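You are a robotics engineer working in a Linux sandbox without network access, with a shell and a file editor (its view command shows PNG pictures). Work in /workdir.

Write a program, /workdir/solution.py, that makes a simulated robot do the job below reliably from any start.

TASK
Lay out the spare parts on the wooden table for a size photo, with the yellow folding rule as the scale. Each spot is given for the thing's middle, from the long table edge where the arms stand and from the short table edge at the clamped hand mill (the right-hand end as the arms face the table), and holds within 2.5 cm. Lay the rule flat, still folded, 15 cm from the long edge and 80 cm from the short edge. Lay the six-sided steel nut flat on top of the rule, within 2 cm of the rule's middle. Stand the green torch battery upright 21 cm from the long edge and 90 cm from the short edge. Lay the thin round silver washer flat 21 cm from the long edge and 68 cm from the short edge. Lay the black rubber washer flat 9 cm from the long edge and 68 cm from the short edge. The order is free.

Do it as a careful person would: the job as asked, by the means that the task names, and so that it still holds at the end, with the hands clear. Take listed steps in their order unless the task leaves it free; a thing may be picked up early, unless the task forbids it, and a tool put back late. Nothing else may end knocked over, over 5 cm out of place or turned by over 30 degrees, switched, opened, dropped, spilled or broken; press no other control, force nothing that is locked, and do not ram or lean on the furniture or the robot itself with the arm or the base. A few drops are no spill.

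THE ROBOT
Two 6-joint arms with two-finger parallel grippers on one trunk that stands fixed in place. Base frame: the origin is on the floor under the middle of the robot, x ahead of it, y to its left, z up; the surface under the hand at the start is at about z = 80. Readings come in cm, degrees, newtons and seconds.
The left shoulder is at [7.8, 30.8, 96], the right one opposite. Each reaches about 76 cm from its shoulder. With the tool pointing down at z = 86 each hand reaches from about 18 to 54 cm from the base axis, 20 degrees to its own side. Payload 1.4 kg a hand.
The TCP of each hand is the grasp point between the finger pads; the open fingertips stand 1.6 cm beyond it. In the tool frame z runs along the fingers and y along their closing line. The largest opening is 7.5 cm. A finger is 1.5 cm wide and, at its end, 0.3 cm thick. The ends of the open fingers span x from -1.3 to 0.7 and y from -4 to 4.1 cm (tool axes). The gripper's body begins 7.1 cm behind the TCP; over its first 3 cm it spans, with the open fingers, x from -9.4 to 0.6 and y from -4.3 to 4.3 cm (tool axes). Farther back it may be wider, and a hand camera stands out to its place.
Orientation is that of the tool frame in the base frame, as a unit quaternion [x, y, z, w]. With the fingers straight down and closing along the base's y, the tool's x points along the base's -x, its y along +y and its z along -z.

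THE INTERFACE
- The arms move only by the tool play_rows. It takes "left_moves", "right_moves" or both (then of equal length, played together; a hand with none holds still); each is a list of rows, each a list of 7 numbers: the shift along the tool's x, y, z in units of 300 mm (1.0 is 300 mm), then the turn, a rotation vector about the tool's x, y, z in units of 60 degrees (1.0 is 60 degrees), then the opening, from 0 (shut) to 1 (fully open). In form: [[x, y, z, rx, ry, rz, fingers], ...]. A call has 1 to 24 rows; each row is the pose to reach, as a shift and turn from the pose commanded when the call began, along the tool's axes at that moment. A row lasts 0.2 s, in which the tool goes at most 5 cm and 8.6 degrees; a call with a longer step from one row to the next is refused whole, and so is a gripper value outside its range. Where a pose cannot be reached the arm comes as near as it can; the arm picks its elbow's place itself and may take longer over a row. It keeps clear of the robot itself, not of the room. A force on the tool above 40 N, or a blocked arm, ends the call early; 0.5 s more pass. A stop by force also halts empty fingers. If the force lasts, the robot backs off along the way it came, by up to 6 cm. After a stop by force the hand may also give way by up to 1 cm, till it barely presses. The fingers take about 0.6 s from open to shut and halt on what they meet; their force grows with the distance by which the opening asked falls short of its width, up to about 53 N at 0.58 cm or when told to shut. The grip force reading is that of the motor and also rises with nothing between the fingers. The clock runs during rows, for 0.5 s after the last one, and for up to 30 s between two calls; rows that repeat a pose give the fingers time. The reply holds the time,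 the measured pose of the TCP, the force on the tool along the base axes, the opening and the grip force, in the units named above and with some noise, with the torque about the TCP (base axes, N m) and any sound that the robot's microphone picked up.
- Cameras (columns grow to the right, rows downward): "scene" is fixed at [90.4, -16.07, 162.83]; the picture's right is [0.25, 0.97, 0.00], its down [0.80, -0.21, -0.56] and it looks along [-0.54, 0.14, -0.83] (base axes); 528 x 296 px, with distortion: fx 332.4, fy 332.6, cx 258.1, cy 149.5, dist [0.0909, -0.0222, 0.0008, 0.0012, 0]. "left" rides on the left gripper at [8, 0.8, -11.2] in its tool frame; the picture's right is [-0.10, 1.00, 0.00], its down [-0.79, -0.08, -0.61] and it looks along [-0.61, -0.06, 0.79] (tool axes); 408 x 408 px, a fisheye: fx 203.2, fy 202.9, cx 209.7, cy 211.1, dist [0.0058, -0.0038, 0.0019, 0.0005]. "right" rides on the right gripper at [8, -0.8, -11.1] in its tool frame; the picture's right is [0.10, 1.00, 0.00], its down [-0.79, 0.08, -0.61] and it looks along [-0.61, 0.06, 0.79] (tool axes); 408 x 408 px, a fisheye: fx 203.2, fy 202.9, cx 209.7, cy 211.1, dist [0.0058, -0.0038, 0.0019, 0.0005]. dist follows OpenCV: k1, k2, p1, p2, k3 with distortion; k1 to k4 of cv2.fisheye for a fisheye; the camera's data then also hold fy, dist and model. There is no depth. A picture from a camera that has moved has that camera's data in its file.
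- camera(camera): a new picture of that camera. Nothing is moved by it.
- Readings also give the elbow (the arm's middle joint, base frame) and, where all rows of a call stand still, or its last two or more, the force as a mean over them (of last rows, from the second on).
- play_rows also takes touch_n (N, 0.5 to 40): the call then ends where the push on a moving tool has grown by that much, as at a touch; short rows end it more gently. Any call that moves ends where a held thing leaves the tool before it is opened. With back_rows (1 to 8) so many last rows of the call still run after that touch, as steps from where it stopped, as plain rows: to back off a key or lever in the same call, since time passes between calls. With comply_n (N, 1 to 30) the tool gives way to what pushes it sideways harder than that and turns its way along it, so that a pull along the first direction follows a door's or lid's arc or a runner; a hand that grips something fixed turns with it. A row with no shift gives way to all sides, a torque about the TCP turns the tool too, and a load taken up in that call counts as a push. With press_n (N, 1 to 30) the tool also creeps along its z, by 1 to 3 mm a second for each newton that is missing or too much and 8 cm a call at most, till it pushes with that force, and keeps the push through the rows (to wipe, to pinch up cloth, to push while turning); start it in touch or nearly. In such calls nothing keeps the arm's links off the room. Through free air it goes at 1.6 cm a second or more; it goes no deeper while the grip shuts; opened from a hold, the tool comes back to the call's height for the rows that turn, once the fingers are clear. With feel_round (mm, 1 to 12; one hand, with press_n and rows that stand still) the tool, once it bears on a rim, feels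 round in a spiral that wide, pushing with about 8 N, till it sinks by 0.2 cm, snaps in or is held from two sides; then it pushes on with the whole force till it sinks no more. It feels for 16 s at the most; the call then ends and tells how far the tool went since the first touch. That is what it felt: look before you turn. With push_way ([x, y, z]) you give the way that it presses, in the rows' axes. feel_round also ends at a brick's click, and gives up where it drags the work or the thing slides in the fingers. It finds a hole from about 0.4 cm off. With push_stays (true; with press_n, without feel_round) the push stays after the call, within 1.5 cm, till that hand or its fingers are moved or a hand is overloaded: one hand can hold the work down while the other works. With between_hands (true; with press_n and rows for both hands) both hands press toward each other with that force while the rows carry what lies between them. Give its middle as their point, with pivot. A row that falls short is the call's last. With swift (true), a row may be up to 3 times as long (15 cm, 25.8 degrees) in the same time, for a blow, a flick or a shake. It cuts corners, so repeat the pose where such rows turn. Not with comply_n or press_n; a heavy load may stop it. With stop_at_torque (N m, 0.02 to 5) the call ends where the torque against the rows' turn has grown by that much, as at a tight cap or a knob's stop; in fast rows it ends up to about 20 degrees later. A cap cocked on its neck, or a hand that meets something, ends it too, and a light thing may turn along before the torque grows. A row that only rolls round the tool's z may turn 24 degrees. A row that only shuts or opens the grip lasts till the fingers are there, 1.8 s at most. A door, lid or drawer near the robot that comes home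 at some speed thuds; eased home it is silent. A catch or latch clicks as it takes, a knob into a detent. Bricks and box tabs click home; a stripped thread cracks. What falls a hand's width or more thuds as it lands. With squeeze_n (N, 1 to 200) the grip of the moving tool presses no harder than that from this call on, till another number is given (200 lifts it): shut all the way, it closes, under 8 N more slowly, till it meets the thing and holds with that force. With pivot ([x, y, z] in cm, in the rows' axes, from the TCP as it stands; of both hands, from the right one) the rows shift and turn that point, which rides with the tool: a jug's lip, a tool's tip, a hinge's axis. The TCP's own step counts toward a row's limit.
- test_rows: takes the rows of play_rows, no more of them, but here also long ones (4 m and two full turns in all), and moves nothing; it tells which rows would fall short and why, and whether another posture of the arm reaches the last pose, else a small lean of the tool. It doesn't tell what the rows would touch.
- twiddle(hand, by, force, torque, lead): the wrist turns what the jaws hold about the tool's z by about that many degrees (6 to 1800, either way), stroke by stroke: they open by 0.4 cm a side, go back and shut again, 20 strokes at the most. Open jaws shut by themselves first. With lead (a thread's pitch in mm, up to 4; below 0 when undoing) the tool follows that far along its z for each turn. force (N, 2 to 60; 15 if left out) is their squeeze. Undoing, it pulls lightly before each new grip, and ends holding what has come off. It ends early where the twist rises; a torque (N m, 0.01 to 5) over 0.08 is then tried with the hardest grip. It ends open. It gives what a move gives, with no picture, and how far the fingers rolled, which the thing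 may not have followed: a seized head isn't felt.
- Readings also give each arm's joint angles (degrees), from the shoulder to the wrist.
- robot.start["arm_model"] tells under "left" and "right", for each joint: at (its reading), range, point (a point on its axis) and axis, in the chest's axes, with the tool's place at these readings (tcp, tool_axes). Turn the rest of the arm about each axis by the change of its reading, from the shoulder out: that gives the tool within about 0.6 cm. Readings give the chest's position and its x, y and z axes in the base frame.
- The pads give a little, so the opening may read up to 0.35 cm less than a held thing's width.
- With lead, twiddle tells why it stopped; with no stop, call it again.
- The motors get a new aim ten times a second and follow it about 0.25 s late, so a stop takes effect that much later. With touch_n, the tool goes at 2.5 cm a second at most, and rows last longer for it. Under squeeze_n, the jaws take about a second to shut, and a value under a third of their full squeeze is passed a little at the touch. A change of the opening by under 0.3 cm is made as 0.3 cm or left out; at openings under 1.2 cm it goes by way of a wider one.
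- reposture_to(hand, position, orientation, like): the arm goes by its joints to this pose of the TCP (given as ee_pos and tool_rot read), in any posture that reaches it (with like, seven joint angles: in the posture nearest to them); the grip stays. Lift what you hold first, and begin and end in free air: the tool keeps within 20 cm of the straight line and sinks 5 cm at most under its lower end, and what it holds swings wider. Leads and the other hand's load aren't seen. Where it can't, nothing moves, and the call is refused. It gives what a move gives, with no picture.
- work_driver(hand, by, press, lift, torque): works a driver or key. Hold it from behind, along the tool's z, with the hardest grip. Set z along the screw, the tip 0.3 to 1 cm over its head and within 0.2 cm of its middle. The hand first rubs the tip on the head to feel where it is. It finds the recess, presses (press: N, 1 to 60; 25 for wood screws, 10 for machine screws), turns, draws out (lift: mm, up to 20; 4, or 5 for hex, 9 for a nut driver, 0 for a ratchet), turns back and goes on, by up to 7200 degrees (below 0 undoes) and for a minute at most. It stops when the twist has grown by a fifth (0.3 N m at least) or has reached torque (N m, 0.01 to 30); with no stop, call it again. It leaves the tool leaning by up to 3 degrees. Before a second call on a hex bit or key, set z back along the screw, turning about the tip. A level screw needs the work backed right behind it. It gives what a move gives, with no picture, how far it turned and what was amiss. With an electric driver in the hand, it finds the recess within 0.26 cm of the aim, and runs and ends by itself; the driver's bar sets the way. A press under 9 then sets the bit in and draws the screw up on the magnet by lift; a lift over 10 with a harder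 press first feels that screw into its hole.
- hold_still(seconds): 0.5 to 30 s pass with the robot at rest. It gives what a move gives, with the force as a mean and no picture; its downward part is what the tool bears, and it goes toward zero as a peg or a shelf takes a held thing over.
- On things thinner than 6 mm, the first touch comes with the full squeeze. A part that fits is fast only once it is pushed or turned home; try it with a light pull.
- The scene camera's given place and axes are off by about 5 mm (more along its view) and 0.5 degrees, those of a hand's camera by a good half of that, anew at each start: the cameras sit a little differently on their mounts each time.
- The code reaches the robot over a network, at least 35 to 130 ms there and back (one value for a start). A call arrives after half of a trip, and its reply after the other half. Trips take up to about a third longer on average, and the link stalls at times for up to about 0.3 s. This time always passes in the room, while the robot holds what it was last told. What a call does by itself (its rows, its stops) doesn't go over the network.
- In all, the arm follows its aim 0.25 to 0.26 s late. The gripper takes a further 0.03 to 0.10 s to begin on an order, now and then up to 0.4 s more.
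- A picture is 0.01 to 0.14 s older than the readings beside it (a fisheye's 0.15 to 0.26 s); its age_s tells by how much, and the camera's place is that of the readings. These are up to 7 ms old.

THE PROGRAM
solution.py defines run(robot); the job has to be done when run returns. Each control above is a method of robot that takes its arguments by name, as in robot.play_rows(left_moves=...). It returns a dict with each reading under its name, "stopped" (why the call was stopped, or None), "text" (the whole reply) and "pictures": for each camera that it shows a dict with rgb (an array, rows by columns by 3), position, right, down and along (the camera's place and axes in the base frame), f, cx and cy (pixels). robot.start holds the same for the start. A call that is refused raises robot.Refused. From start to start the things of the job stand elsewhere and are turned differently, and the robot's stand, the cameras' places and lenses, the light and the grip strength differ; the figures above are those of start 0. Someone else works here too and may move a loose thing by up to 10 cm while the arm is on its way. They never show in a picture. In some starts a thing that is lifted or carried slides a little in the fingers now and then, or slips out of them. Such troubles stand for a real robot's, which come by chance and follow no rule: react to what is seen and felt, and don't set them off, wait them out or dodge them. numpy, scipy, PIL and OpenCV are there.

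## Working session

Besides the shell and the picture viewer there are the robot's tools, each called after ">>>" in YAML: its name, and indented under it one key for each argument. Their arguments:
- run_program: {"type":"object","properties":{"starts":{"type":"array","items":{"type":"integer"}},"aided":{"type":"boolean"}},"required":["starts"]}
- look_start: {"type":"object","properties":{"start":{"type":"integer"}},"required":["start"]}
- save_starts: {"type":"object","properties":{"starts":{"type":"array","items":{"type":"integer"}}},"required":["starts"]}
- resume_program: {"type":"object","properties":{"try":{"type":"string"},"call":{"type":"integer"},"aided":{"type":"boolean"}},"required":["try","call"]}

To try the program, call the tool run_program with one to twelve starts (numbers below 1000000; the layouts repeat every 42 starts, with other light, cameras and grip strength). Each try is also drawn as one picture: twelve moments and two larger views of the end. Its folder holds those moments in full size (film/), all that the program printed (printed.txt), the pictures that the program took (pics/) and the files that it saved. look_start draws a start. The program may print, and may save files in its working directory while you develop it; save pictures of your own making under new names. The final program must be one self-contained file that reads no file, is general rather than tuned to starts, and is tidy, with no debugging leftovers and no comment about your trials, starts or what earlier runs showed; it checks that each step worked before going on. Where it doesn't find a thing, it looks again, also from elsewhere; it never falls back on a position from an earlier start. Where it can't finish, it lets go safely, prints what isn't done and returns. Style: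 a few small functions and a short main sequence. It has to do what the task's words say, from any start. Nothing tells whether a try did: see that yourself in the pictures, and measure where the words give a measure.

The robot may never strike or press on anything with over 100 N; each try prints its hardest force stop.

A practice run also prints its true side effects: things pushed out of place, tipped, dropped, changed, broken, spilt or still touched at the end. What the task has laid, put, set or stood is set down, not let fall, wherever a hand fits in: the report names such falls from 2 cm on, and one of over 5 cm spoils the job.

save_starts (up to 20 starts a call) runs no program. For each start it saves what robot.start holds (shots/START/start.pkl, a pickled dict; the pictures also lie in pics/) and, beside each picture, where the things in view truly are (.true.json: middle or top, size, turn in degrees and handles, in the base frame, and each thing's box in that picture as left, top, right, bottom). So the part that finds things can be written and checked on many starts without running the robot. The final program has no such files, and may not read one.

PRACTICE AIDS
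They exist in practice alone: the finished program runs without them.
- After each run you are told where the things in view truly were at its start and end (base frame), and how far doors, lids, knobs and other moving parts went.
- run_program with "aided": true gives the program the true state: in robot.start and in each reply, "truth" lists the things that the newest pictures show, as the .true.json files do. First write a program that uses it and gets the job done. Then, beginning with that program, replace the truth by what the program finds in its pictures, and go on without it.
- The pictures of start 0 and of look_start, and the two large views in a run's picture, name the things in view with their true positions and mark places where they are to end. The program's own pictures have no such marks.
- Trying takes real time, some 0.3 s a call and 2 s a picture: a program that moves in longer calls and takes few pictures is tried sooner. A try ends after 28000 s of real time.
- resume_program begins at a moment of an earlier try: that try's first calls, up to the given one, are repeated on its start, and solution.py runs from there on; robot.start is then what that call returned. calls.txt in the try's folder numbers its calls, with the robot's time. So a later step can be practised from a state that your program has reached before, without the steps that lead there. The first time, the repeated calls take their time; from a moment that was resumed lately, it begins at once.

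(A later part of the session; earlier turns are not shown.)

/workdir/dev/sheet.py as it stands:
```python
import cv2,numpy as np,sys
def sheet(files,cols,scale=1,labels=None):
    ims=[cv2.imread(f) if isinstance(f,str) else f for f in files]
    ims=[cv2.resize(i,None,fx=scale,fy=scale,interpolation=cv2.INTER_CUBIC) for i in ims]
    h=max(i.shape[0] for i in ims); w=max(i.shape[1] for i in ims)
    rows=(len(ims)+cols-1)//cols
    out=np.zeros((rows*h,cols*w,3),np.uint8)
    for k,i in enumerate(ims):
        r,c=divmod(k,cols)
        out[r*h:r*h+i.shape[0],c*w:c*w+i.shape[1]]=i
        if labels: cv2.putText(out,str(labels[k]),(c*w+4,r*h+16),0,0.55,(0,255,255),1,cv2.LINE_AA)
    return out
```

```bash
cd /workdir && cat src/50_table.py src/60_plan.py
```

```text
# ---------------------------------------------------------------- the table and what lies on it

# Poses for looking: x past the long edge, y, height over the table, yaw, lean.
CORNER_LOOKS = [(1, -47, 19, -22, 5), (3, -42, 15, -32, 10), (-2, -51, 21, -14, 10)]
LOOKS = {"right": [(10, -36, 13, 0, 10), (22, -29, 12, 5, 25), (3, -24, 11, 20, 0),
                   (17, -12, 14, 30, 20), (5, -6, 17, -10, 5)],
         "left": [(9, 36, 17, 5, 10), (21, 25, 14, -10, 25), (4, 20, 14, 15, 0),
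                  (13, 8, 13, -35, 15), (4, 2, 17, -45, 5)]}


class Table:
    """The two arms at the table, its edges, and where each thing was last seen."""

    def __init__(self, robot):
        self.calibration = Calibration()
        self.arms = {side: Arm(robot, side, self.calibration) for side in ("right", "left")}
        self.first_views = [View(robot.start["pictures"][side], arm) for side, arm in self.arms.items()]
        self.corner, self.places = None, {}

    def use(self, side):
        """That arm, with the other one out of its way."""
        self.arms["left" if side == "right" else "right"].park()
        return self.arms[side]

    def look_from(self, side, look, opening=2.5):
        x, y, height, yaw, lean = look
        arm = self.use(side)
        arm.travel([self.calibration.edge_x + x, y, TOP + height], tool_axes(yaw, lean), opening)
        return arm.look()

    def look_at(self, xy, ahead):
        """A picture of a place, with the nearer hand above it and that far beyond it."""
        arm = min(self.arms.values(), key=lambda arm: np.linalg.norm(arm.base - xy))
        x, y = xy + ahead * heading(arm.bearing(xy))
        lean = np.clip(2 * (np.linalg.norm([x, y] - arm.base) - 38), 10, 35)
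        return Sight(self.look_from(arm.side, (x - self.corner[0], y, 12, arm.bearing(xy), lean), 7.5))

    def find_long_edge(self):
        def measure(view):
            points = straight(edge_points(view, 0, np.arange(18, 55, .05),
                                          view.c[1] + np.arange(-24, 25, 3.0)), 0)
            return [np.median(points[:, 0])] if len(points) >= 9 else []

        found = [x for view in self.first_views for x in measure(view)]
        for arm in self.arms.values():
            if not found:
                arm.travel([*(arm.base + [28, 0]), TOP + 20], tool_axes(0, 0))
                found = measure(arm.look())
        if not found:
            raise Trouble("the table's long edge isn't in sight")
        self.calibration.edge_x = np.mean(found)

    def find_short_edge(self, views):
        """The right-hand edge, as soon as two pictures agree on it."""
        found, spare = [], CORNER_LOOKS[::-1]
        while views or spare:
            view = views.pop() if views else self.look_from("right", spare.pop(0))
            points = straight(edge_points(view, 1, view.c[1] + np.arange(-62, -5, .1),
                                          self.calibration.edge_x + np.arange(1, 9.5, .7)), 1)
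            if len(points) >= 7:
                y = np.median(points[:, 1])
                close = [other for other in found if abs(other - y) < 1.2]
                if close:
                    return (y + close[0]) / 2
                found.append(y)
        raise Trouble("the table's short edge isn't in sight")

    def survey(self):
        """Calibrates the arms, measures the table's corner and looks for all the things."""
        self.find_long_edge()
        self.arms["left"].park()
        corner_views = [self.look_from("right", look) for look in CORNER_LOOKS[:2]]
        views = self.first_views + corner_views
        for side, looks in LOOKS.items():
            views += [self.look_from(side, look, (2, 7.5, 4)[i % 3]) for i, look in enumerate(looks)]
        self.calibration.fit(views)
        self.corner = np.array([self.calibration.edge_x, self.find_short_edge(corner_views)])
        sights = [Sight(view) for view in views]
        for kind in [k for k in (RULE, BATTERY, STEEL, RUBBER, NUT) if not self.pick_out(k, sights)]:
            self.search(kind)
        note("survey", self.corner, self.calibration.matched, *[(k.name, p.xy) for k, p in self.places.items()]); __import__("pickle").dump((self.calibration.error, self.calibration.edge_x), open("cal.pkl", "wb"))

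    def on_top(self, xy):
        """True for the part of the table top where the things can be."""
        x, y = xy - self.corner
        return -1 < x < 42 and 20 < y < 135

    def pick_out(self, kind, sights):
        """Notes the likeliest place of a thing in these pictures; False if there is none."""
        taken = [p.xy for k, p in self.places.items() if k is not kind and k in RINGS and kind in RINGS]
        seen = [(sight.sharpness(place.xy) ** 2, place) for sight in sights
                for place in sight.candidates(kind, self.on_top, self.places.get(RULE))
                if all(np.linalg.norm(place.xy - xy) > 1.2 for xy in taken)]
        groups = [[(w, p) for w, p in seen if p.z == place.z and np.linalg.norm(p.xy - place.xy) < 1.5]
                  for _, place in seen]
        note("  pick", kind.name, sorted({(round(float(sum(w * p.score for w, p in g) * 1e4), 1), len(g), *g[0][1].xy.round().tolist()) for g in groups})[:-4:-1])
        group = max(groups, key=lambda g: sum(w * p.score for w, p in g), default=[])
        if sum(w * p.score for w, p in group) < 2e-4:
            return False
        self.places[kind] = max(group, key=lambda item: item[0] * item[1].score)[1]
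        return True

    def search(self, kind):
        """Looks for a thing from ever farther places, beginning where it last was."""
        last = self.places.pop(kind, None)
        near = last.xy if last else self.corner + kind.spot
        note("SEARCH", kind.name, near)
        sights = [self.look_at(near, ahead) for ahead in (10, 0)]
        looks = sorted(((side, look) for side in LOOKS for look in LOOKS[side]),
                       key=lambda item: -abs(item[1][1] - near[1]))
        while not self.pick_out(kind, sights):
            if not looks:
                raise Trouble(f"the {kind.name} is nowhere in sight")
            sights.append(Sight(self.look_from(*looks.pop())))
        note("  found", self.places[kind].xy, self.places[kind].z, len(sights))

    def confirm(self, kind, sight):
        """Measures a thing anew where it is thought to be; False if it isn't there."""
        last = self.places[kind]
        if kind in RINGS:
            fits = sight.ring_at(last.xy, last.z, known=True)
            found = [fits[kind]] if fits else []
            if found and last.z > TOP and sight.off_rule(found[0].xy, self.places[RULE]) > .85:
                found = []
        else:
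            found = sight.candidates(kind, lambda xy: off_axis(kind, last, xy) < 3)
        note("confirm", len(self.arms["left"].robot.log) - 1, kind.name, [(p.xy, round(float(p.yaw)), round(float(p.score), 2)) for p in found], np.array(getattr(sight, "debug", [])) if kind in RINGS else "")
        best = max(found, key=lambda place: place.score, default=None)
        if best is None or best.score < 0:
            return False
        self.places[kind] = best
        return True

    def others(self, kind):
        return {other: place for other, place in self.places.items() if other is not kind}

    def goal(self, kind):
        if kind is NUT:
            return Place(self.places[RULE].xy, self.places[RULE].yaw, TOP + RULE.height)
        return Place(self.corner + kind.spot)

    def done(self, kind):
        if kind not in self.places or (kind is NUT and not self.done(RULE)):
            return False
        place, goal = self.places[kind], self.goal(kind)
        return place.z == goal.z and np.linalg.norm(place.xy - goal.xy) < (1.4 if kind is NUT else 1.6)

# ---------------------------------------------------------------- planning a move

ROOM = 0.9      # room wanted between the hand or its load and any other thing


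@dataclass
class Hold:
    """A pose of the hand round a thing, the room that it leaves, and what is nearest."""
    kind: Kind
    place: Place
    lean: float
    room: float = 0.0
    nearest: Kind = None
    cost: float = 0.0

    def __post_init__(self):
        """The thing is between the fingertips; if they lean, a flat one is at their corners."""
        kind, corner = self.kind, TIP_CORNER * [1, 0, 1]
        self.axes = tool_axes(self.place.yaw, self.lean)
        inset = min(.75, .1 + .4 * (kind.height - kind.tips) / max(np.sin(np.radians(self.lean)), .01))
        pinch = [-.4, 0, 0] if kind is BATTERY else corner - [inset, 0, 0]
        self.pos = np.r_[self.place.xy - (self.axes @ pinch)[:2],
                         self.place.z + kind.tips - (self.axes @ corner)[2]]

    def at(self, xy, turn=0.0):
        return replace(self, place=Place(xy, self.place.yaw + turn, self.place.z))

    def opening(self):
        """Wider than the thing by as much as there is room for."""
        return self.kind.width + self.kind.play + np.clip(2 * (self.room - 1), -.3, 1.2)


def hand_points(opening):
    """Points on the fingers' edges and round the camera, in the tool frame."""
    rails = [np.linspace(FINGER[a], FINGER[b], 9) for a, b in ((0, 5), (1, 4), (2, 6), (2, 7))]
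    finger = np.concatenate(rails) + [0, opening / 2, 0]
    camera = [9, 0, -12.3] + 2.8 * np.r_[np.eye(3), -np.eye(3)]
    return np.r_[finger, finger * [1, -1, 1], camera]


def body_points(kind, place):
    """Points round a thing's underside."""
    outline = footprint(kind, kind.width)[0]
    if kind.length:
        outline = np.r_[outline, outline[::-1] * [.55, 1]]
    return np.c_[outline, np.zeros(len(outline))] @ rot([0, 0, place.yaw]).T + np.r_[place.xy, place.z]


def gaps(points, kind, place):
    """How far the points are beside a thing, and how far above it."""
    return off_axis(kind, place, points) - kind.width * .55, points[:, 2] - place.z - kind.height


def room_round(points, others, waiting=()):
    """The least room between points and other things, and the thing that leaves it.
    Things that are still waiting to be taken need a finger's room more."""
    rooms = [(np.maximum(*gaps(points, kind, place)).min() - 1.2 * (kind in waiting), kind)
             for kind, place in others.items()]
    return min(rooms + [(9.0, None)], key=lambda item: item[0])


def best_hold(table, arm, kind, place, lean, setting):
    """The best reachable pose for taking a thing from a place, or for setting it there."""
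    bearing = arm.bearing(place.xy)
    if kind.period and not setting:
        yaws = bearing + wrap(place.yaw + np.arange(0, 180, kind.period) - bearing, 180)
    elif kind is RULE:
        yaws = np.arange(-30, 23, 7.5)
    else:
        yaws = bearing + np.arange(-90, 91, 15)
    holds, hand = [], hand_points(kind.width + kind.play)
    higher = {k: p for k, p in table.others(kind).items() if p.z + k.height > place.z + .01}
    waiting = [other for other in higher if not table.done(other)]
    for yaw in yaws:
        hold = Hold(kind, Place(place.xy, yaw, place.z), lean)
        rooms = [room_round(hold.pos + hand @ hold.axes.T, higher)]
        if setting:
            rooms.append(room_round(body_points(kind, hold.place), higher, waiting))
        hold.room, hold.nearest = min(rooms, key=lambda item: item[0])
        hold.cost = abs(yaw - bearing) / 60 + 3 * max(0, 1.8 - hold.room) + 10 * (hold.room < ROOM)
        if setting and (kind is RULE or place.z > TOP):
            hold.cost += abs(wrap(yaw - place.yaw, 180)) / 30
        holds.append(hold)
    holds.sort(key=lambda hold: hold.cost)
    return next((hold for hold in holds if arm.reaches(hold.pos + 3 * UP, hold.axes)), None)


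def plan_move(table, kind, goal):
    """(arm, hold for taking, hold for setting) with the most room and least lean, or None."""
    start, best, least = table.places[kind], None, np.inf
    for arm in table.arms.values():
        span = max(np.linalg.norm(place.xy - arm.base) for place in (start, goal))
        for lean in range(10 if kind is BATTERY else 0, 44, 4):
            if lean / 6 > least or span > 49 + .45 * lean:
                continue
            take = best_hold(table, arm, kind, start, lean, False)
            put = take and best_hold(table, arm, kind, goal, lean, True)
            if put and take.cost + put.cost + lean / 6 < least:
                best, least = (arm, take, put), take.cost + put.cost + lean / 6
    return best


def plan_aside(table, kind):
    """A move to a place near by that is clear of the other things and of all their spots."""
    spots = {k: Place(table.corner + k.spot) for k in KINDS if k is not kind and k is not NUT}
    grid = [table.corner + (x, y) for x in range(5, 25, 2) for y in range(50, 118, 2)]
    here, tries = table.places[kind].xy, 0
    for xy in sorted(grid, key=lambda xy: np.linalg.norm(xy - here)):
        points = body_points(kind, Place(xy))
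        if (np.linalg.norm(xy - here) > 4 and room_round(points, table.others(kind))[0] > 5.5
                and room_round(points, spots)[0] > 4):
            plan, tries = plan_move(table, kind, Place(xy)), tries + 1
            if (plan and plan[2].room > ROOM) or tries > 12:
                return plan
    return None


def next_move(table):
    """The first open job that has room, or else the clearing away of what is in its way."""
    def tightest(plan):
        return min(plan[1:], key=lambda hold: hold.room)

    jobs = [kind for kind in KINDS if not table.done(kind) and (kind is not NUT or table.done(RULE))]
    plans = []
    for kind in jobs:
        plan = plan_move(table, kind, table.goal(kind)) or plan_aside(table, kind)
        if plan and tightest(plan).room >= ROOM:
            return plan
        plans += [plan] if plan else []
    plans += [plan_aside(table, kind) for kind in {tightest(plan).nearest for plan in plans}]
    best = max(filter(None, plans), key=lambda plan: tightest(plan).room, default=None)
    if jobs and (best is None or tightest(best).room < .1):
        raise Trouble(f"no hand can get at the {jobs[0].name}")
    return best


def plan_route(table, arm, take, put):
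    """The lowest way for a load: how high over the table it goes, and the holds that it passes."""
    kind, level = take.kind, take.pos[2] - take.place.z + TOP
    cloud = np.r_[hand_points(kind.width) @ take.axes.T, body_points(kind, take.place) - take.pos]

    def height_for(holds):
        keys = [np.r_[hold.pos[:2], hold.place.yaw - take.place.yaw] for hold in holds]
        steps = np.concatenate([np.linspace(a, b, 20) for a, b in zip(keys, keys[1:])])
        points = np.concatenate([cloud @ rot([0, 0, turn]).T + [x, y, level] for x, y, turn in steps])
        height = max(take.place.z, put.place.z) - TOP
        for other in table.others(kind).items():
            beside, above = (gap.reshape(len(steps), -1) for gap in gaps(points, *other))
            at_ends = beside[[0, -1]][above[[0, -1]] < 0].min(initial=9)
            height = max(height, -above[beside < np.clip(at_ends - .1, .1, 1.3)].min(initial=0))
        return height + 1.3

    middle, turn = (take.place.xy + put.place.xy) / 2, put.place.yaw - take.place.yaw
    routes = [[take, put]] + [[take, take.at(middle + radius * heading(way), share * turn), put]
                              for radius in (4, 8, 12) for way in range(0, 360, 45) for share in (0, 1)]
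    best = (np.inf, None)
    for holds in routes:
        height = height_for(holds)
        if height < best[0] - .7 and (len(holds) == 2 or (
                3 < holds[1].place.xy[0] - table.corner[0] < 26
                and arm.reaches(holds[1].pos + height * UP, holds[1].axes))):
            best = (height, holds[1:])
        if best[0] < 3.2:
            break
    return best
```

```bash
cd /workdir && cat src/70_act.py dev/hooks.py dev/build.sh dev/report.py dev/calls.py
```

```text
# ---------------------------------------------------------------- moving a thing

def lower(arm, hold, press):
    """Comes down gently onto a pose; True if the hand got there."""
    for above, speed in ((1.2, 5), (.45, 3), (-press, 2), (-press, 2)):
        stopped = arm.sink(hold.pos + above * UP, hold.axes, speed)
        short = arm.pose()[0][2] - hold.pos[2]
        note("  lower", above, arm.pose()[0] - hold.pos, "lag", arm.lag, stopped or "")
        if stopped or short > max(above, 0) + 1 or (above <= 0 and short < .17):
            break
    return short < .4


def approach(table, arm, take):
    """Brings the open hand to just above the thing; returns the exact hold, or None if it is gone."""
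    kind = take.kind
    over = (kind.height - kind.tips + 1) * UP
    table.use(arm.side).travel(take.pos + over + 3 * UP, take.axes, take.opening())
    for last in (False, True):
        if last:
            arm.sink(take.pos + over, take.axes, 6)
        if not table.confirm(kind, Sight(arm.look())):
            table.search(kind)
            return None
        place = table.places[kind]
        turn = wrap(place.yaw - take.place.yaw, kind.period) if kind.period else 0
        if np.linalg.norm(place.xy - take.place.xy) > 1.5 or abs(turn) > 20:
            return None
        take = take.at(place.xy, turn)
    return take


def holding(arm, kind):
    return kind.width - .55 < arm.opening < kind.width * 1.16 + .1


def let_go(arm, hold):
    arm.grip(hold.opening())
    arm.rise(arm.pose()[1], hold.kind.height - hold.kind.tips + 3)


def carry(table, arm, take, put):
    """Lifts the thing and takes it low over the table to above a hold; False if it got lost."""
    height, holds = plan_route(table, arm, take, put)
    stopped = arm.rise(take.axes, TOP + height - take.place.z)
    note("  lifted", height, len(holds), arm.opening, stopped or "")
    for hold in holds:
        if stopped or not holding(arm, take.kind):
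            return False
        aim = hold.pos + (TOP + height - hold.place.z) * UP
        stopped = arm.move(arm.within_reach(aim, hold.axes), hold.axes, speed=10)
        note("  carried", arm.opening, arm.pose()[0] - aim, stopped or "")
    return not stopped and holding(arm, take.kind)


def transfer(table, arm, take, put):
    """One attempt to move a thing. Ends with an empty hand and the thing located."""
    kind = take.kind
    note("TRANSFER", len(table.arms["left"].robot.log), kind.name, arm.side, "take", take.place.xy, round(take.place.yaw), "lean", take.lean, round(take.room, 1), "put", put.place.xy, round(put.place.yaw), round(put.room, 1))
    take = approach(table, arm, take)
    if take is None:
        return
    if lower(arm, take, 0 if kind.tips else .3):
        arm.grip(0, squeeze_n=kind.squeeze)
    slide = (take.axes.T @ ((arm.pose()[0] - take.pos) * [1, 1, 0])) * [1, 0, 1]
    note("  gripped", arm.opening, slide)
    held = holding(arm, kind) and carry(table, arm, take, put)
    if held:
        sight = Sight(arm.look())
    if held and put.place.z > TOP:
        if table.confirm(RULE, sight):
            put = put.at(table.places[RULE].xy)
    if held:
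        put.pos += put.axes @ slide
        lower(arm, put, .1)
        table.places[kind] = put.place
        let_go(arm, put)
    else:
        table.places[kind].xy = arm.pose()[0][:2]
        let_go(arm, take)
    if not (held and table.confirm(kind, Sight(arm.look()))):
        table.search(kind)


def inspect(table):
    """Measures all the things once more, with the hand well above them."""
    unseen = list(KINDS)
    while unseen:
        kind = unseen.pop(0)
        sight = table.look_at(table.places[kind].xy, 5)
        if not table.confirm(kind, sight):
            table.search(kind)
        unseen = [other for other in unseen if sight.sharpness(table.places[other].xy) < .03
                  or not table.confirm(other, sight)]


def run(robot):
    table = Table(robot)
    try:
        table.survey()
        for _ in range(20):
            move = next_move(table)
            if move is None:
                inspect(table)
                move = next_move(table)
            if move is None:
                break
            transfer(table, *move)
    except Trouble as trouble:
        print("Stopped:", trouble)
    for arm in table.arms.values():
        arm.park()
    missing = [kind.name for kind in KINDS if not table.done(kind)]
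    print("Not in place: " + ", ".join(missing) if missing else "All five things are in place.")

import pickle as _pk, traceback as _tb
class Rec:
    def __init__(s,robot):
        s._r=robot; s.start=robot.start; s.Refused=robot.Refused; s.log=[('start',{},dict(robot.start))]
    def __getattr__(s,n):
        f=getattr(s._r,n)
        def g(**kw):
            r=f(**kw); s.log.append((n,kw,dict(r))); return r
        return g
_NOTES=open('notes.txt','w')
def note(*a):
    print(*a,file=_NOTES,flush=True)
np.set_printoptions(suppress=True,precision=2,linewidth=200)
_run=run
def run(robot):
    rec=Rec(robot)
    try: _run(rec)
    finally: _pk.dump(rec.log,open('log.pkl','wb'))
cd /workdir; cat src/*.py dev/hooks.py > solution.py
"""per run: final errors against the goals, and when things moved without being held"""
import sys,glob,pickle,numpy as np
np.set_printoptions(suppress=True,precision=1,linewidth=200)
N={'folding rule':(15,80),'torch battery':(21,90),'steel washer':(21,68),'tap washer':(9,68),'large nut':None}
for d in sorted(sum([glob.glob(f'/workdir/runs/{a}*') for a in sys.argv[1:]],[])):
    log=pickle.load(open(d+'/log.pkl','rb')); print('==',d.split('/')[-1],len(log))
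    last={}
    for i,(n,kw,r) in enumerate(log):
        if r.get('stopped'): print('  call',i,'stopped:',r['stopped'])
        if n=='play_rows':
            for l in r['text'].split('\n'):
                if 'sound' in l.lower() or 'heard' in l.lower(): print('  call',i,l[:150])
        if n in('camera','start'):
            for t in r.get('truth',[]):
                if t['name'] in N:
                    c=np.array(t['centre'])
                    if t['name'] in last and (np.linalg.norm(c-last[t['name']][1])>.3): print('  ',t['name'],last[t['name']][0],'->',i,last[t['name']][1],'->',c,'tilt',t.get('tilt'))
                    last[t['name']]=(i,c)
import sys,pickle,numpy as np
np.set_printoptions(suppress=True,precision=2,linewidth=200)
log=pickle.load(open(f'/workdir/runs/{sys.argv[1]}/log.pkl','rb'))
for i in range(int(sys.argv[2]),int(sys.argv[3])+1):
    n,kw,r=log[i]
    if n=='camera': print(i,n,kw); continue
    s='left' if 'left_moves' in kw else 'right'; m=kw.get(s+'_moves',[[0]*7])
    print(i,r['clock'],s,len(m),np.array(m[-1])*[30,30,30,60,60,60,7.5],r[s+'_ee_pos'],'F',r[s+'_wrist_force'],r[s+'_opening'],r[s+'_finger_force'],(r['stopped'] or '')[:60])
```

```bash
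cd /workdir && python dev/report.py 009_start3 009_start9 009_start11 009_start7; ls runs/009_start11; cat runs/009_start11/notes.txt | cut -c1-220
```

```text
== 009_start11 143
   tap washer 32 -> 40 [ 45.5 -11.3  80.2] -> [ 48.8 -14.7  81.7] tilt 1
   tap washer 40 -> 47 [ 48.8 -14.7  81.7] -> [ 49.2 -14.9  80.2] tilt 0
   steel washer 53 -> 60 [ 55.2 -20.8  80.1] -> [ 61.  -15.1  81.8] tilt 1
   steel washer 60 -> 67 [ 61.  -15.1  81.8] -> [ 61.6 -15.   80.1] tilt 0
   folding rule 74 -> 81 [55.  13.  80.1] -> [54.4 -0.9 80.2] tilt 1
   folding rule 81 -> 87 [54.4 -0.9 80.2] -> [54.8 -1.3 80.3] tilt 8
   torch battery 98 -> 105 [47.  27.4 83. ] -> [60.4  8.3 83.1] tilt 1
   torch battery 105 -> 111 [60.4  8.3 83.1] -> [60.8  8.2 83. ] tilt 0
   large nut 117 -> 124 [ 55.4 -27.8  80.4] -> [55.4 -2.6 83.5] tilt 1
   large nut 124 -> 131 [55.4 -2.6 83.5] -> [55.8 -2.6 82. ] tilt 7
== 009_start3 180
   tap washer 32 -> 39 [ 39.8 -19.8  80.2] -> [ 44.2 -10.   81.7] tilt 6
   tap washer 39 -> 45 [ 44.2 -10.   81.7] -> [ 44.3 -10.   80.2] tilt 0
  call 55 stopped: stopped in row 1 (right hand): the held thing left the tool; the commanded pose is now the measured one
   steel washer 51 -> 60 [ 48.4 -29.6  80.1] -> [ 48.5 -28.9  80.1] tilt 0
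  call 71 stopped: stopped in row 3 (right hand): the held thing left the tool; the commanded pose is now the measured one
   steel washer 66 -> 76 [ 48.5 -28.9  80.1] -> [ 48.6 -28.6  80.1] tilt 0
  call 87 stopped: stopped in row 3 (right hand): the held thing left the tool; the commanded pose is now the measured one
   steel washer 98 -> 105 [ 48.6 -28.5  80.1] -> [ 56.  -10.1  81.5] tilt 1
   steel washer 105 -> 111 [ 56.  -10.1  81.5] -> [56.4 -9.9 80.1] tilt 0
   folding rule 118 -> 125 [50.  18.  80.1] -> [50.6  2.3 81.7] tilt 1
   folding rule 125 -> 131 [50.6  2.3 81.7] -> [50.3  2.2 80.1] tilt 0
   torch battery 136 -> 143 [42.1 38.5 83. ] -> [56.1 12.7 84.9] tilt 1
   torch battery 143 -> 149 [56.1 12.7 84.9] -> [55.6 12.3 83. ] tilt 0
   large nut 156 -> 163 [ 54.2 -26.   80.4] -> [50.7  2.  83.7] tilt 0
   large nut 163 -> 170 [50.7  2.  83.7] -> [50.8  1.8 82.1] tilt 0
== 009_start7 175
   steel washer 32 -> 41 [ 37.8 -10.3  80.1] -> [37.4 -9.1 80.1] tilt 0
  call 53 stopped: stopped in row 6 (right hand): the held thing left the tool; the commanded pose is now the measured one
   steel washer 47 -> 58 [37.4 -9.1 80.1] -> [45.  -9.  80.1] tilt 0
   tap washer 60 -> 63 [31.6 -8.3 80.2] -> [ 33.4 -15.   80.2] tilt 0
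   tap washer 63 -> 66 [ 33.4 -15.   80.2] -> [ 33.9 -17.   80.2] tilt 0
   tap washer 75 -> 82 [ 33.9 -17.   80.2] -> [ 39.1 -10.   81.7] tilt 1
   tap washer 82 -> 88 [ 39.1 -10.   81.7] -> [ 39.2 -10.   80.2] tilt 0
   steel washer 94 -> 101 [45.  -9.  80.1] -> [50.9 -9.5 81.7] tilt 0
   steel washer 101 -> 107 [50.9 -9.5 81.7] -> [51.1 -9.8 80.1] tilt 0
   folding rule 114 -> 121 [45.  18.  80.1] -> [45.5  2.  81.6] tilt 0
   folding rule 121 -> 128 [45.5  2.  81.6] -> [45.4  2.  80.1] tilt 0
   torch battery 133 -> 140 [44.3 27.2 83. ] -> [50.9 12.1 84.5] tilt 1
   torch battery 140 -> 146 [50.9 12.1 84.5] -> [50.9 12.  83. ] tilt 0
   large nut 152 -> 159 [ 50.9 -22.   80.4] -> [45.2  2.1 83.6] tilt 1
   large nut 159 -> 165 [45.2  2.1 83.6] -> [45.2  2.1 82.1] tilt 0
== 009_start9 142
   tap washer 32 -> 39 [ 54.  -20.6  80.2] -> [ 44.2 -10.1  80.7] tilt 2
   tap washer 39 -> 46 [ 44.2 -10.1  80.7] -> [ 44.4 -10.   80.2] tilt 0
   steel washer 52 -> 59 [ 42.  -29.6  80.1] -> [ 56.2 -10.5  81.6] tilt 1
   steel washer 59 -> 66 [ 56.2 -10.5  81.6] -> [ 56.4 -10.   80.1] tilt 0
   folding rule 73 -> 80 [50.  18.  80.1] -> [50.3  2.1 81.6] tilt 1
   folding rule 80 -> 86 [50.3  2.1 81.6] -> [50.6  1.8 80.1] tilt 0
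   torch battery 91 -> 98 [44.3 35.5 83. ] -> [55.7 12.3 84.2] tilt 1
   torch battery 98 -> 104 [55.7 12.3 84.2] -> [56.  12.1 83. ] tilt 0
   large nut 110 -> 117 [ 44.4 -19.1  80.4] -> [50.4  1.7 83.7] tilt 1
   large nut 117 -> 124 [50.4  1.7 83.7] -> [50.6  2.7 82.1] tilt 0
cal.pkl
calls.txt
film
film.png
log.pkl
notes.txt
pics
printed.txt
solution.py
  pick folding rule [(89.1, 8, 55.0, 11.0), (86.6, 7, 55.0, 11.0), (81.5, 6, 55.0, 11.0)]
  pick battery [(48.9, 4, 47.0, 27.0), (1.8, 1, 48.0, 30.0)]
  pick silver washer [(62.2, 8, 55.0, -20.0), (0.5, 2, 75.0, 6.0), (-1.4, 1, 82.0, -34.0)]
  pick rubber washer [(11.5, 8, 46.0, -11.0), (-2.7, 1, 75.0, 8.0), (-3.1, 1, 73.0, -41.0)]
  pick steel nut [(55.7, 6, 55.0, -28.0), (0.3, 1, 50.0, 15.0), (-0.5, 2, 74.0, 6.0)]
survey [ 40.25 -82.71] {'left': 145, 'right': 111} ('folding rule', array([55.03, 12.66])) ('battery', array([47.22, 27.56])) ('silver washer', array([ 55.3 , -20.46])) ('rubber washer', array([ 45.5 , -10.91])) ('steel 
TRANSFER 27 rubber washer right take [ 45.5  -10.91] 26 lean 0 7.6 put [ 49.25 -14.71] 19 3.4
confirm 30 rubber washer [(array([ 45.53, -10.94]), 0, 1.94)] [ 2.25  2.88  2.67  4.06  1.43 -3.85 -5.36 -0.94]
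confirm 32 rubber washer [(array([ 45.59, -10.91]), 0, 1.79)] [ 1.79  3.03  1.58  5.    3.83 -2.88 -7.91 -0.79]
  lower 1.2 [-0.11  0.04  1.09] lag [0.03 0.29 0.48] 
  lower 0.45 [0.01 0.02 0.66] lag [0.04 0.31 0.68] 
  lower -0.3 [0.14 0.06 0.29] lag [0.17 0.37 0.9 ] 
  lower -0.3 [0.11 0.08 0.3 ] lag [0.29 0.45 0.9 ] 
  gripped 1.68 [-0.21  0.    0.  ]
  lifted 1.3 1 1.68 
  carried 1.68 [-0.15  0.3   0.37] 
  lower 1.2 [-0.17  0.26  1.18] lag [-0.17  0.26  0.38] 
  lower 0.45 [0.19 0.09 0.81] lag [0.02 0.35 0.74] 
  lower -0.1 [0.09 0.01 0.25] lag [0.11 0.37 0.9 ] 
  lower -0.1 [0.07 0.03 0.25] lag [0.18 0.39 0.9 ] 
confirm 47 rubber washer [(array([ 49.25, -14.51]), 0, 1.78)] [ 1.95  3.09  2.67  3.97  1.35 -3.47 -5.39 -0.78]
TRANSFER 48 silver washer right take [ 55.3  -20.46] 11 lean 24 2.7 put [ 61.25 -14.71] 15 6.3
confirm 51 silver washer [(array([ 55.33, -20.63]), 0, 2.0)] [1.73 3.56 3.31 2.56 2.17 3.45 4.56 0.46]
confirm 53 silver washer [(array([ 55.23, -20.6 ]), 0, 2.0)] [1.68 3.41 3.18 2.42 2.56 3.31 2.63 0.58]
  lower 1.2 [-0.13 -0.05  0.83] lag [0.09 0.17 0.42] 
  lower 0.45 [ 0.02 -0.04  0.76] lag [0.12 0.12 0.73] 
  lower -0.3 [ 0.1  -0.03  0.16] lag [0.22 0.09 0.9 ] 
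  gripped 2.18 [-0.38  0.    0.17]
  lifted 1.3 1 2.18 
  carried 2.18 [ 0.05 -0.05  0.57] 
  lower 1.2 [ 0.09 -0.06  1.31] lag [ 0.09 -0.06  0.51] 
  lower 0.45 [-0.01 -0.05  0.56] lag [ 0.08 -0.1   0.63] 
  lower -0.1 [ 0.12 -0.08  0.26] lag [ 0.21 -0.18  0.9 ] 
  lower -0.1 [0.13 0.06 0.23] lag [ 0.34 -0.12  0.9 ] 
confirm 67 silver washer [(array([ 61.88, -14.61]), 0, 2.0)] [1.5  3.64 2.92 2.46 1.98 2.85 4.22 0.47]
TRANSFER 68 folding rule left take [55.03 12.66] -30 lean 28 4.4 put [55.25 -2.71] 0 6.8
confirm 72 folding rule [(array([55.29, 12.39]), 150, 2.08)] 
confirm 74 folding rule [(array([55.55, 12.3 ]), 150, 2.24)] 
  lower 1.2 [-0.08  0.03  1.28] lag [0.14 0.11 0.75] 
  lower 0.45 [ 0.02 -0.02  0.44] lag [0.15 0.09 0.74] 
  lower 0 [0.05 0.01 0.14] lag [0.2  0.09 0.89] 
  gripped 1.53 [-0.08 -0.    0.04]
  lifted 1.3 1 1.49 
  carried 1.51 [-0.09  0.18  0.33] 
  lower 1.2 [-0.11  0.17  1.41] lag [-0.11  0.17  0.61] 
  lower 0.45 [ 0.09 -0.18  1.4 ] lag [-0.02 -0.01  0.9 ] 
  lower -0.1 [ 0.24 -0.15  1.35] lag [ 0.21 -0.15  0.9 ] 
confirm 87 folding rule [] 
SEARCH folding rule [55.25 -2.71]
  pick folding rule [(30.4, 2, 56.0, -2.0)]
  found [55.61 -2.35] 80.0 2
TRANSFER 94 battery left take [47.22 27.56] -3 lean 30 9.0 put [61.25  7.29] -22 4.8
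confirm 96 battery [(array([47.84, 27.13]), 0, 1.58)] 
confirm 98 battery [(array([47.92, 27.08]), 0, 1.54)] 
  lower 1.2 [-0.05 -0.    1.17] lag [ 0.24 -0.04  0.51] 
  lower 0.45 [-0.07  0.01  0.36] lag [ 0.16 -0.02  0.42] 
  lower 0 [0.04 0.03 0.04] lag [0.2  0.01 0.46] 
  gripped 3.09 [ 0.15  0.   -0.08]
  lifted 1.3 1 3.09 
  carried 3.13 [-0.02  0.29  0.17] 
  lower 1.2 [0.25 0.17 1.5 ] lag [0.25 0.17 0.7 ] 
  lower 0.45 [ 0.54 -0.02  1.41] lag [0.79 0.15 0.9 ] 
  lower -0.1 [ 0.52 -0.03  1.35] lag [0.8  0.12 0.9 ] 
confirm 111 battery [(array([61.98,  7.67]), 0, 1.92)] 
TRANSFER 112 steel nut right take [ 55.47 -27.49] 0 lean 24 7.6 put [55.61 -2.35] 14 5.3
confirm 115 steel nut [(array([ 55.5 , -27.49]), 2, 2.0)] [ 2.26  3.2   6.07  2.21  2.55 -3.07  2.58  0.59]
confirm 117 steel nut [(array([ 55.43, -27.59]), -2, 2.0)] [ 2.04  3.09  5.22  2.07  1.85 -3.19  1.24  1.03]
  lower 1.2 [-0.09  0.08  1.04] lag [0.07 0.16 0.58] 
  lower 0.45 [ 0.07 -0.03  0.54] lag [0.14 0.13 0.68] 
  lower 0 [-0.   -0.01 -0.01] lag [0.14 0.12 0.66] 
  gripped 1.83 [-0.09 -0.    0.04]
  lifted 2.9500000000000055 1 1.83 
  carried 1.83 [0.02 0.01 0.39] 
confirm 124 folding rule [] 
  lower 1.2 [-0.09  0.04  1.36] lag [-0.09  0.04  0.56] 
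  lower 0.45 [0.18 0.12 0.99] lag [0.1  0.16 0.9 ] 
  lower -0.1 [0.28 0.13 0.24] lag [0.38 0.29 0.9 ] 
  lower -0.1 [0.26 0.11 0.24] lag [0.64 0.4  0.9 ] 
confirm 131 steel nut [(array([56.24, -2.32]), 12, 1.54)] [ 2.75  3.67  6.71  2.12  0.94 -3.25  3.69  4.55]
confirm 134 rubber washer [(array([ 49.32, -14.58]), 0, 1.24)] [ 0.73  3.28  1.22  2.27  0.91 -2.72 -1.65 -0.24]
confirm 136 silver washer [(array([ 61.88, -14.84]), 0, 1.76)] [1.43 3.94 2.94 2.11 1.16 2.99 4.76 0.33]
confirm 138 folding rule [(array([55.31, -2.36]), 180, 0.57)] 
confirm 138 steel nut [(array([56.08, -2.22]), 20, 1.12)] [ 1.39  4.07  3.46  1.98  0.9  -1.12  4.63  0.35]
confirm 141 battery [(array([61.64,  7.46]), 0, 1.92)] 
```

```bash
cd /workdir && sed -n 1,200p runs/009_start3/notes.txt | cut -c1-170 | grep -v "pick"; cat dev/show.py dev/lib.py
```

```text
survey [ 35.19 -77.96] {'left': 118, 'right': 302} ('folding rule', array([50.01, 18.  ])) ('battery', array([42.47, 39.27])) ('silver washer', array([ 48.35, -29.7 ])) (
TRANSFER 27 rubber washer right take [ 39.7  -19.96] 17 lean 0 6.6 put [44.19 -9.96] 28 9.0
confirm 30 rubber washer [(array([ 39.77, -19.79]), 0, 1.98)] [ 2.32  2.99  3.43  3.92  2.13 -4.15 -4.56 -0.98]
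confirm 32 rubber washer [(array([ 39.74, -19.76]), 0, 2.0)] [ 2.01  3.28  1.96  4.76  3.74 -3.29 -6.88 -1.04]
  lower 1.2 [ 0.03 -0.01  1.16] lag [ 0.25 -0.06  0.46] 
  lower 0.45 [-0.02  0.    0.39] lag [ 0.23 -0.06  0.4 ] 
  lower -0.3 [ 0.04  0.02 -0.01] lag [ 0.28 -0.04  0.69] 
  gripped 1.65 [-0.08  0.    0.  ]
  lifted 1.3 1 1.65 
  carried 1.65 [-0.02 -0.03  0.24] 
  lower 1.2 [-0.17 -0.08  1.01] lag [-0.17 -0.08  0.3 ] 
  lower 0.45 [-0.07 -0.01  0.38] lag [-0.24 -0.1   0.3 ] 
  lower -0.1 [-0.01 -0.    0.11] lag [-0.25 -0.1   0.51] 
confirm 45 rubber washer [(array([44.29, -9.96]), 0, 1.94)] [ 2.35  3.26  3.85  4.11  3.8  -4.37 -4.99 -0.94]
TRANSFER 46 silver washer right take [ 48.35 -29.7 ] 0 lean 16 2.8 put [56.19 -9.96] 22 7.5
confirm 49 silver washer [(array([ 48.35, -29.8 ]), 0, 2.0)] [1.88 3.38 3.31 2.44 2.48 3.45 3.41 0.27]
confirm 51 silver washer [(array([ 48.25, -29.77]), 0, 1.88)] [ 1.28  2.87  2.56  2.49  2.92  2.74 -0.76  0.73]
  lower 1.2 [-0.13 -0.01  0.87] lag [ 0.13 -0.04  0.3 ] 
  lower 0.45 [0.09 0.01 0.81] lag [ 0.22 -0.03  0.66] 
  lower -0.3 [ 0.1  -0.05 -0.08] lag [ 0.32 -0.08  0.87] 
  gripped 0.0 [-0.32  0.    0.09]
SEARCH silver washer [ 48.29 -29.76]
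  found [ 48.59 -29.18] 80.0 2
TRANSFER 63 silver washer right take [ 48.59 -29.18] 1 lean 16 2.5 put [56.19 -9.96] 22 7.5
confirm 64 silver washer [(array([ 48.45, -28.98]), 0, 2.0)] [1.94 3.42 3.27 2.37 2.33 3.74 3.54 0.42]
confirm 66 silver washer [(array([ 48.31, -28.98]), 0, 1.9)] [ 1.3   2.84  2.95  2.32  2.99  2.68 -0.96  0.51]
  lower 1.2 [0.08 0.12 1.08] lag [ 0.21 -0.13  0.3 ] 
  lower 0.45 [0.01 0.08 0.65] lag [ 0.22 -0.04  0.5 ] 
  lower -0.3 [ 0.06  0.07 -0.07] lag [0.28 0.03 0.73] 
  gripped 2.17 [-0.16  0.    0.04]
  lifted 1.3 1 0.36 stopped in row 3 (right hand): the held thing left the tool; the commanded pose is now the measured one
SEARCH silver washer [ 48.13 -28.99]
  found [ 48.65 -28.77] 80.0 2
TRANSFER 79 silver washer right take [ 48.65 -28.77] 2 lean 16 2.5 put [56.19 -9.96] 22 7.5
confirm 80 silver washer [(array([ 48.52, -28.64]), 0, 2.0)] [1.96 3.43 3.26 2.4  2.33 3.63 3.42 0.44]
confirm 82 silver washer [(array([ 48.39, -28.61]), 0, 1.98)] [ 1.38  2.91  3.22  2.32  2.97  2.66 -0.59  0.35]
  lower 1.2 [0.13 0.01 1.17] lag [ 0.22 -0.14  0.52] 
  lower 0.45 [0.   0.17 0.49] lag [0.22 0.03 0.56] 
  lower -0.3 [ 0.09  0.04 -0.1 ] lag [0.31 0.07 0.76] 
  gripped 2.19 [-0.24  0.    0.07]
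  lifted 1.3 1 0.0 stopped in row 3 (right hand): the held thing left the tool; the commanded pose is now the measured one
SEARCH silver washer [ 48.47 -28.6 ]
  found [ 48.74 -28.58] 80.0 2
TRANSFER 95 silver washer right take [ 48.74 -28.58] 2 lean 16 2.4 put [56.19 -9.96] 22 7.5
confirm 96 silver washer [(array([ 48.54, -28.68]), 0, 2.0)] [1.91 3.42 3.32 2.36 2.36 3.64 3.12 0.51]
confirm 98 silver washer [(array([ 48.51, -28.71]), 0, 1.95)] [ 1.35  2.78  2.96  2.23  3.02  2.58 -1.06  0.26]
  lower 1.2 [0.03 0.06 1.12] lag [0.19 0.09 0.48] 
  lower 0.45 [-0.02  0.03  0.49] lag [0.18 0.12 0.52] 
  lower -0.3 [ 0.08  0.02 -0.09] lag [0.26 0.14 0.74] 
  gripped 2.19 [-0.18 -0.    0.05]
  lifted 1.3 1 2.19 
  carried 2.19 [ 0.   -0.12  0.23] 
  lower 1.2 [-0.05 -0.12  1.12] lag [-0.05 -0.12  0.32] 
  lower 0.45 [-0.06 -0.13  0.54] lag [-0.12 -0.26  0.41] 
  lower -0.1 [0.17 0.03 0.12] lag [ 0.05 -0.23  0.64] 
confirm 111 silver washer [(array([56.69, -9.89]), 0, 1.85)] [2.33 4.15 3.67 2.73 1.25 3.99 5.31 0.2 ]
TRANSFER 112 folding rule left take [50.01 18.  ] -30 lean 16 9.0 put [50.19  2.04] -8 7.5
confirm 116 folding rule [(array([49.86, 17.91]), 150, 2.39)] 
confirm 118 folding rule [(array([49.92, 17.89]), 150, 2.38)] 
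  lower 1.2 [ 0.1  -0.07  1.11] lag [0.43 0.33 0.37] 
  lower 0.45 [-0.11 -0.01  0.36] lag [0.32 0.32 0.3 ] 
  lower 0 [-0.09 -0.01  0.03] lag [0.22 0.32 0.33] 
  gripped 1.56 [ 0.05 -0.   -0.01]
  lifted 1.3 1 1.56 
  carried 1.56 [0.19 0.29 0.01] 
  lower 1.2 [0.14 0.25 0.96] lag [0.14 0.25 0.3 ] 
  lower 0.45 [ 0.08 -0.01  0.4 ] lag [0.23 0.25 0.3 ] 
  lower -0.1 [0.08 0.01 0.15] lag [0.31 0.25 0.55] 
confirm 131 folding rule [(array([50.43,  2.12]), 172, 2.39)] 
TRANSFER 132 battery left take [42.47 39.27] 14 lean 22 9.0 put [56.19 12.04] -20 5.5
confirm 134 battery [(array([42.43, 38.83]), 0, 1.19)] 
confirm 136 battery [(array([42.53, 38.72]), 0, 1.81)] 
  lower 1.2 [0.01 0.02 1.11] lag [0.23 0.49 0.3 ] 
  lower 0.45 [-0.08 -0.    0.32] lag [0.14 0.48 0.3 ] 
  lower 0 [ 0.06 -0.06 -0.11] lag [0.21 0.42 0.3 ] 
  gripped 3.08 [ 0.03 -0.   -0.01]
  lifted 1.3 1 3.08 
  carried 3.08 [0.33 0.49 0.03] 
  lower 1.2 [0.2  0.53 0.86] lag [0.2  0.53 0.3 ] 
  lower 0.45 [-0.1   0.03  0.18] lag [0.1  0.56 0.3 ] 
  lower -0.1 [-0.03  0.02 -0.26] lag [0.07 0.58 0.3 ] 
confirm 149 battery [(array([56.48, 12.11]), 0, 2.11)] 
TRANSFER 150 steel nut right take [ 54.16 -26.07] 10 lean 20 9.0 put [50.43  2.12] 6 4.7
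confirm 154 steel nut [(array([ 54.19, -26.07]), -15, 2.0)] [ 3.33  3.47  8.34  2.35  1.89 -4.69  4.2   0.25]
confirm 156 steel nut [(array([ 54.06, -26.33]), -15, 2.0)] [ 2.62  3.25  7.22  1.72  2.   -4.2   2.14  0.74]
  lower 1.2 [-0.19  0.15  0.77] lag [0.13 0.18 0.3 ] 
  lower 0.45 [0.03 0.02 0.75] lag [0.16 0.2  0.6 ] 
  lower 0 [ 0.18 -0.02  0.14] lag [0.34 0.18 0.74] 
  gripped 1.6 [-0.05  0.    0.02]
  lifted 2.9500000000000055 1 1.6 
  carried 1.6 [ 0.04 -0.12  0.47] 
confirm 163 folding rule [(array([50.27,  2.43]), 172, 1.99)] 
  lower 1.2 [ 0.   -0.25  1.22] lag [ 0.   -0.25  0.42] 
  lower 0.45 [-0.05  0.04  0.56] lag [-0.05 -0.21  0.53] 
  lower -0.1 [0.32 0.19 0.3 ] lag [ 0.27 -0.02  0.9 ] 
  lower -0.1 [0.26 0.39 0.16] lag [0.53 0.37 0.9 ] 
confirm 170 steel nut [(array([50.99,  1.97]), -5, 2.0)] [ 3.07  3.53  7.4   2.14  1.48 -4.45  4.15  5.51]
confirm 173 rubber washer [(array([ 44.49, -10.09]), 0, 1.24)] [ 1.1   3.36  1.72  2.4   1.09 -3.28 -1.56 -0.24]
confirm 175 silver washer [(array([ 56.79, -10.12]), 0, 1.34)] [1.46 4.11 2.69 1.98 0.74 3.56 5.16 0.17]
confirm 175 folding rule [(array([50.97,  1.75]), 175, 1.3)] 
confirm 175 steel nut [(array([51.22,  1.84]), -15, 2.0)] [ 3.07  3.15  6.64  2.74  3.12 -3.16  1.93  0.2 ]
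confirm 178 battery [(array([55.9 , 12.21]), 0, 1.32)] 
import sys,glob,cv2
from sheet import sheet
run=sys.argv[1]; ids=sys.argv[3:]; sc=float(sys.argv[2])
fs=sorted(f for f in glob.glob(f'/workdir/runs/{run}/pics/*.png') if 'scene' not in f)
if ids: fs=[f for f in fs if int(f.split('/')[-1][:3]) in map(int,ids)]
cv2.imwrite('/workdir/v/a.png',sheet(fs,max(1,int(1650/(408*sc))),sc,[f.split('/')[-1][:-4] for f in fs]))
import glob,pickle,types,sys,os
import numpy as np
def core():
    m=types.ModuleType('core'); sys.modules['core']=m
    src=''.join(open(f).read() for f in sorted(glob.glob('/workdir/src/*.py')))
    open('/tmp/core.py','w').write(src)
    m.note=lambda *a:None
    exec(compile(src,'/tmp/core.py','exec'),m.__dict__); return m
np.set_printoptions(suppress=True,precision=2,linewidth=200)
class Fake:
    def __init__(s,start): s.start=start
def replay(C,run,refit=False):
    """views of a recorded run, calibrated (cached)"""
    log=pickle.load(open(f'/workdir/runs/{run}/log.pkl','rb')); st=log[0][2]
    cal=C.Calibration(); arms={s:C.Arm(Fake(st),s,cal) for s in ('left','right')}
    V=[C.View(st['pictures'][s],a) for s,a in arms.items()]
    for v in V: v.truth={t['name']:t for t in st.get('truth',[])}; v.call=0
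    for i,(n,kw,r) in enumerate(log[1:],1):
        if n=='camera':
            s=kw['camera']
            if s=='scene': continue
            v=C.View(r['pictures'][s],arms[s]); v.truth={t['name']:t for t in r.get('truth',[])}; v.call=i; V.append(v)
        elif 'left_ee_pos' in r:
            for a in arms.values(): a.read(r)
    f=f'/workdir/runs/{run}/cal.pkl'
    if os.path.exists(f) and not refit: cal.error,cal.edge_x=pickle.load(open(f,'rb'))
    else:
        cal.edge_x=np.mean([np.median(C.straight(C.edge_points(v,0,np.arange(20,52,.05),v.c[1]+np.arange(-24,25,3.)),0)[:,0]) for v in V[:2]])
        cal.fit(V[:14]); pickle.dump((cal.error,cal.edge_x),open(f,'wb'))
    for v in V: cal.correct(v)
    return cal,V,log
def gtviews(C,run,side):
    st,S=pickle.load(open(f'/workdir/dev/gt_{run}_{side}.pkl','rb')); arm=C.Arm(Fake(st),side,C.Calibration()); V=[]
    for s in S:
        arm.read(s['r']); v=C.View(s['pic'],arm); v.R,v.c=s['R'],s['c']; v.truth={t['name']:t for t in st['truth']}; V.append(v)
    return V
NAMES={'STEEL':'steel washer','RUBBER':'tap washer','NUT':'large nut','RULE':'folding rule','BATTERY':'torch battery'}
def dataset(C,pats):
    for d in sorted(sum([glob.glob(f'/workdir/runs/{a}*') for a in pats],[])):
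        if not os.path.exists(d+'/cal.pkl'): continue
        run=d.split('/')[-1]; cal,V,log=replay(C,run)
        tb=[t for t in log[0][2]['truth'] if t['name']=='work table'][0]['centre']
        known={}
        for v in V:
            v.run=run; v.corner=np.array([tb[0]-42.5,tb[1]-80]); v.edge_x=cal.edge_x
            known.update(v.truth); v.known=dict(known)
        for v in V[::-1]:
            for k,t in known.items(): v.known.setdefault(k,t)
            known.update(v.truth)
            
        yield from V
```

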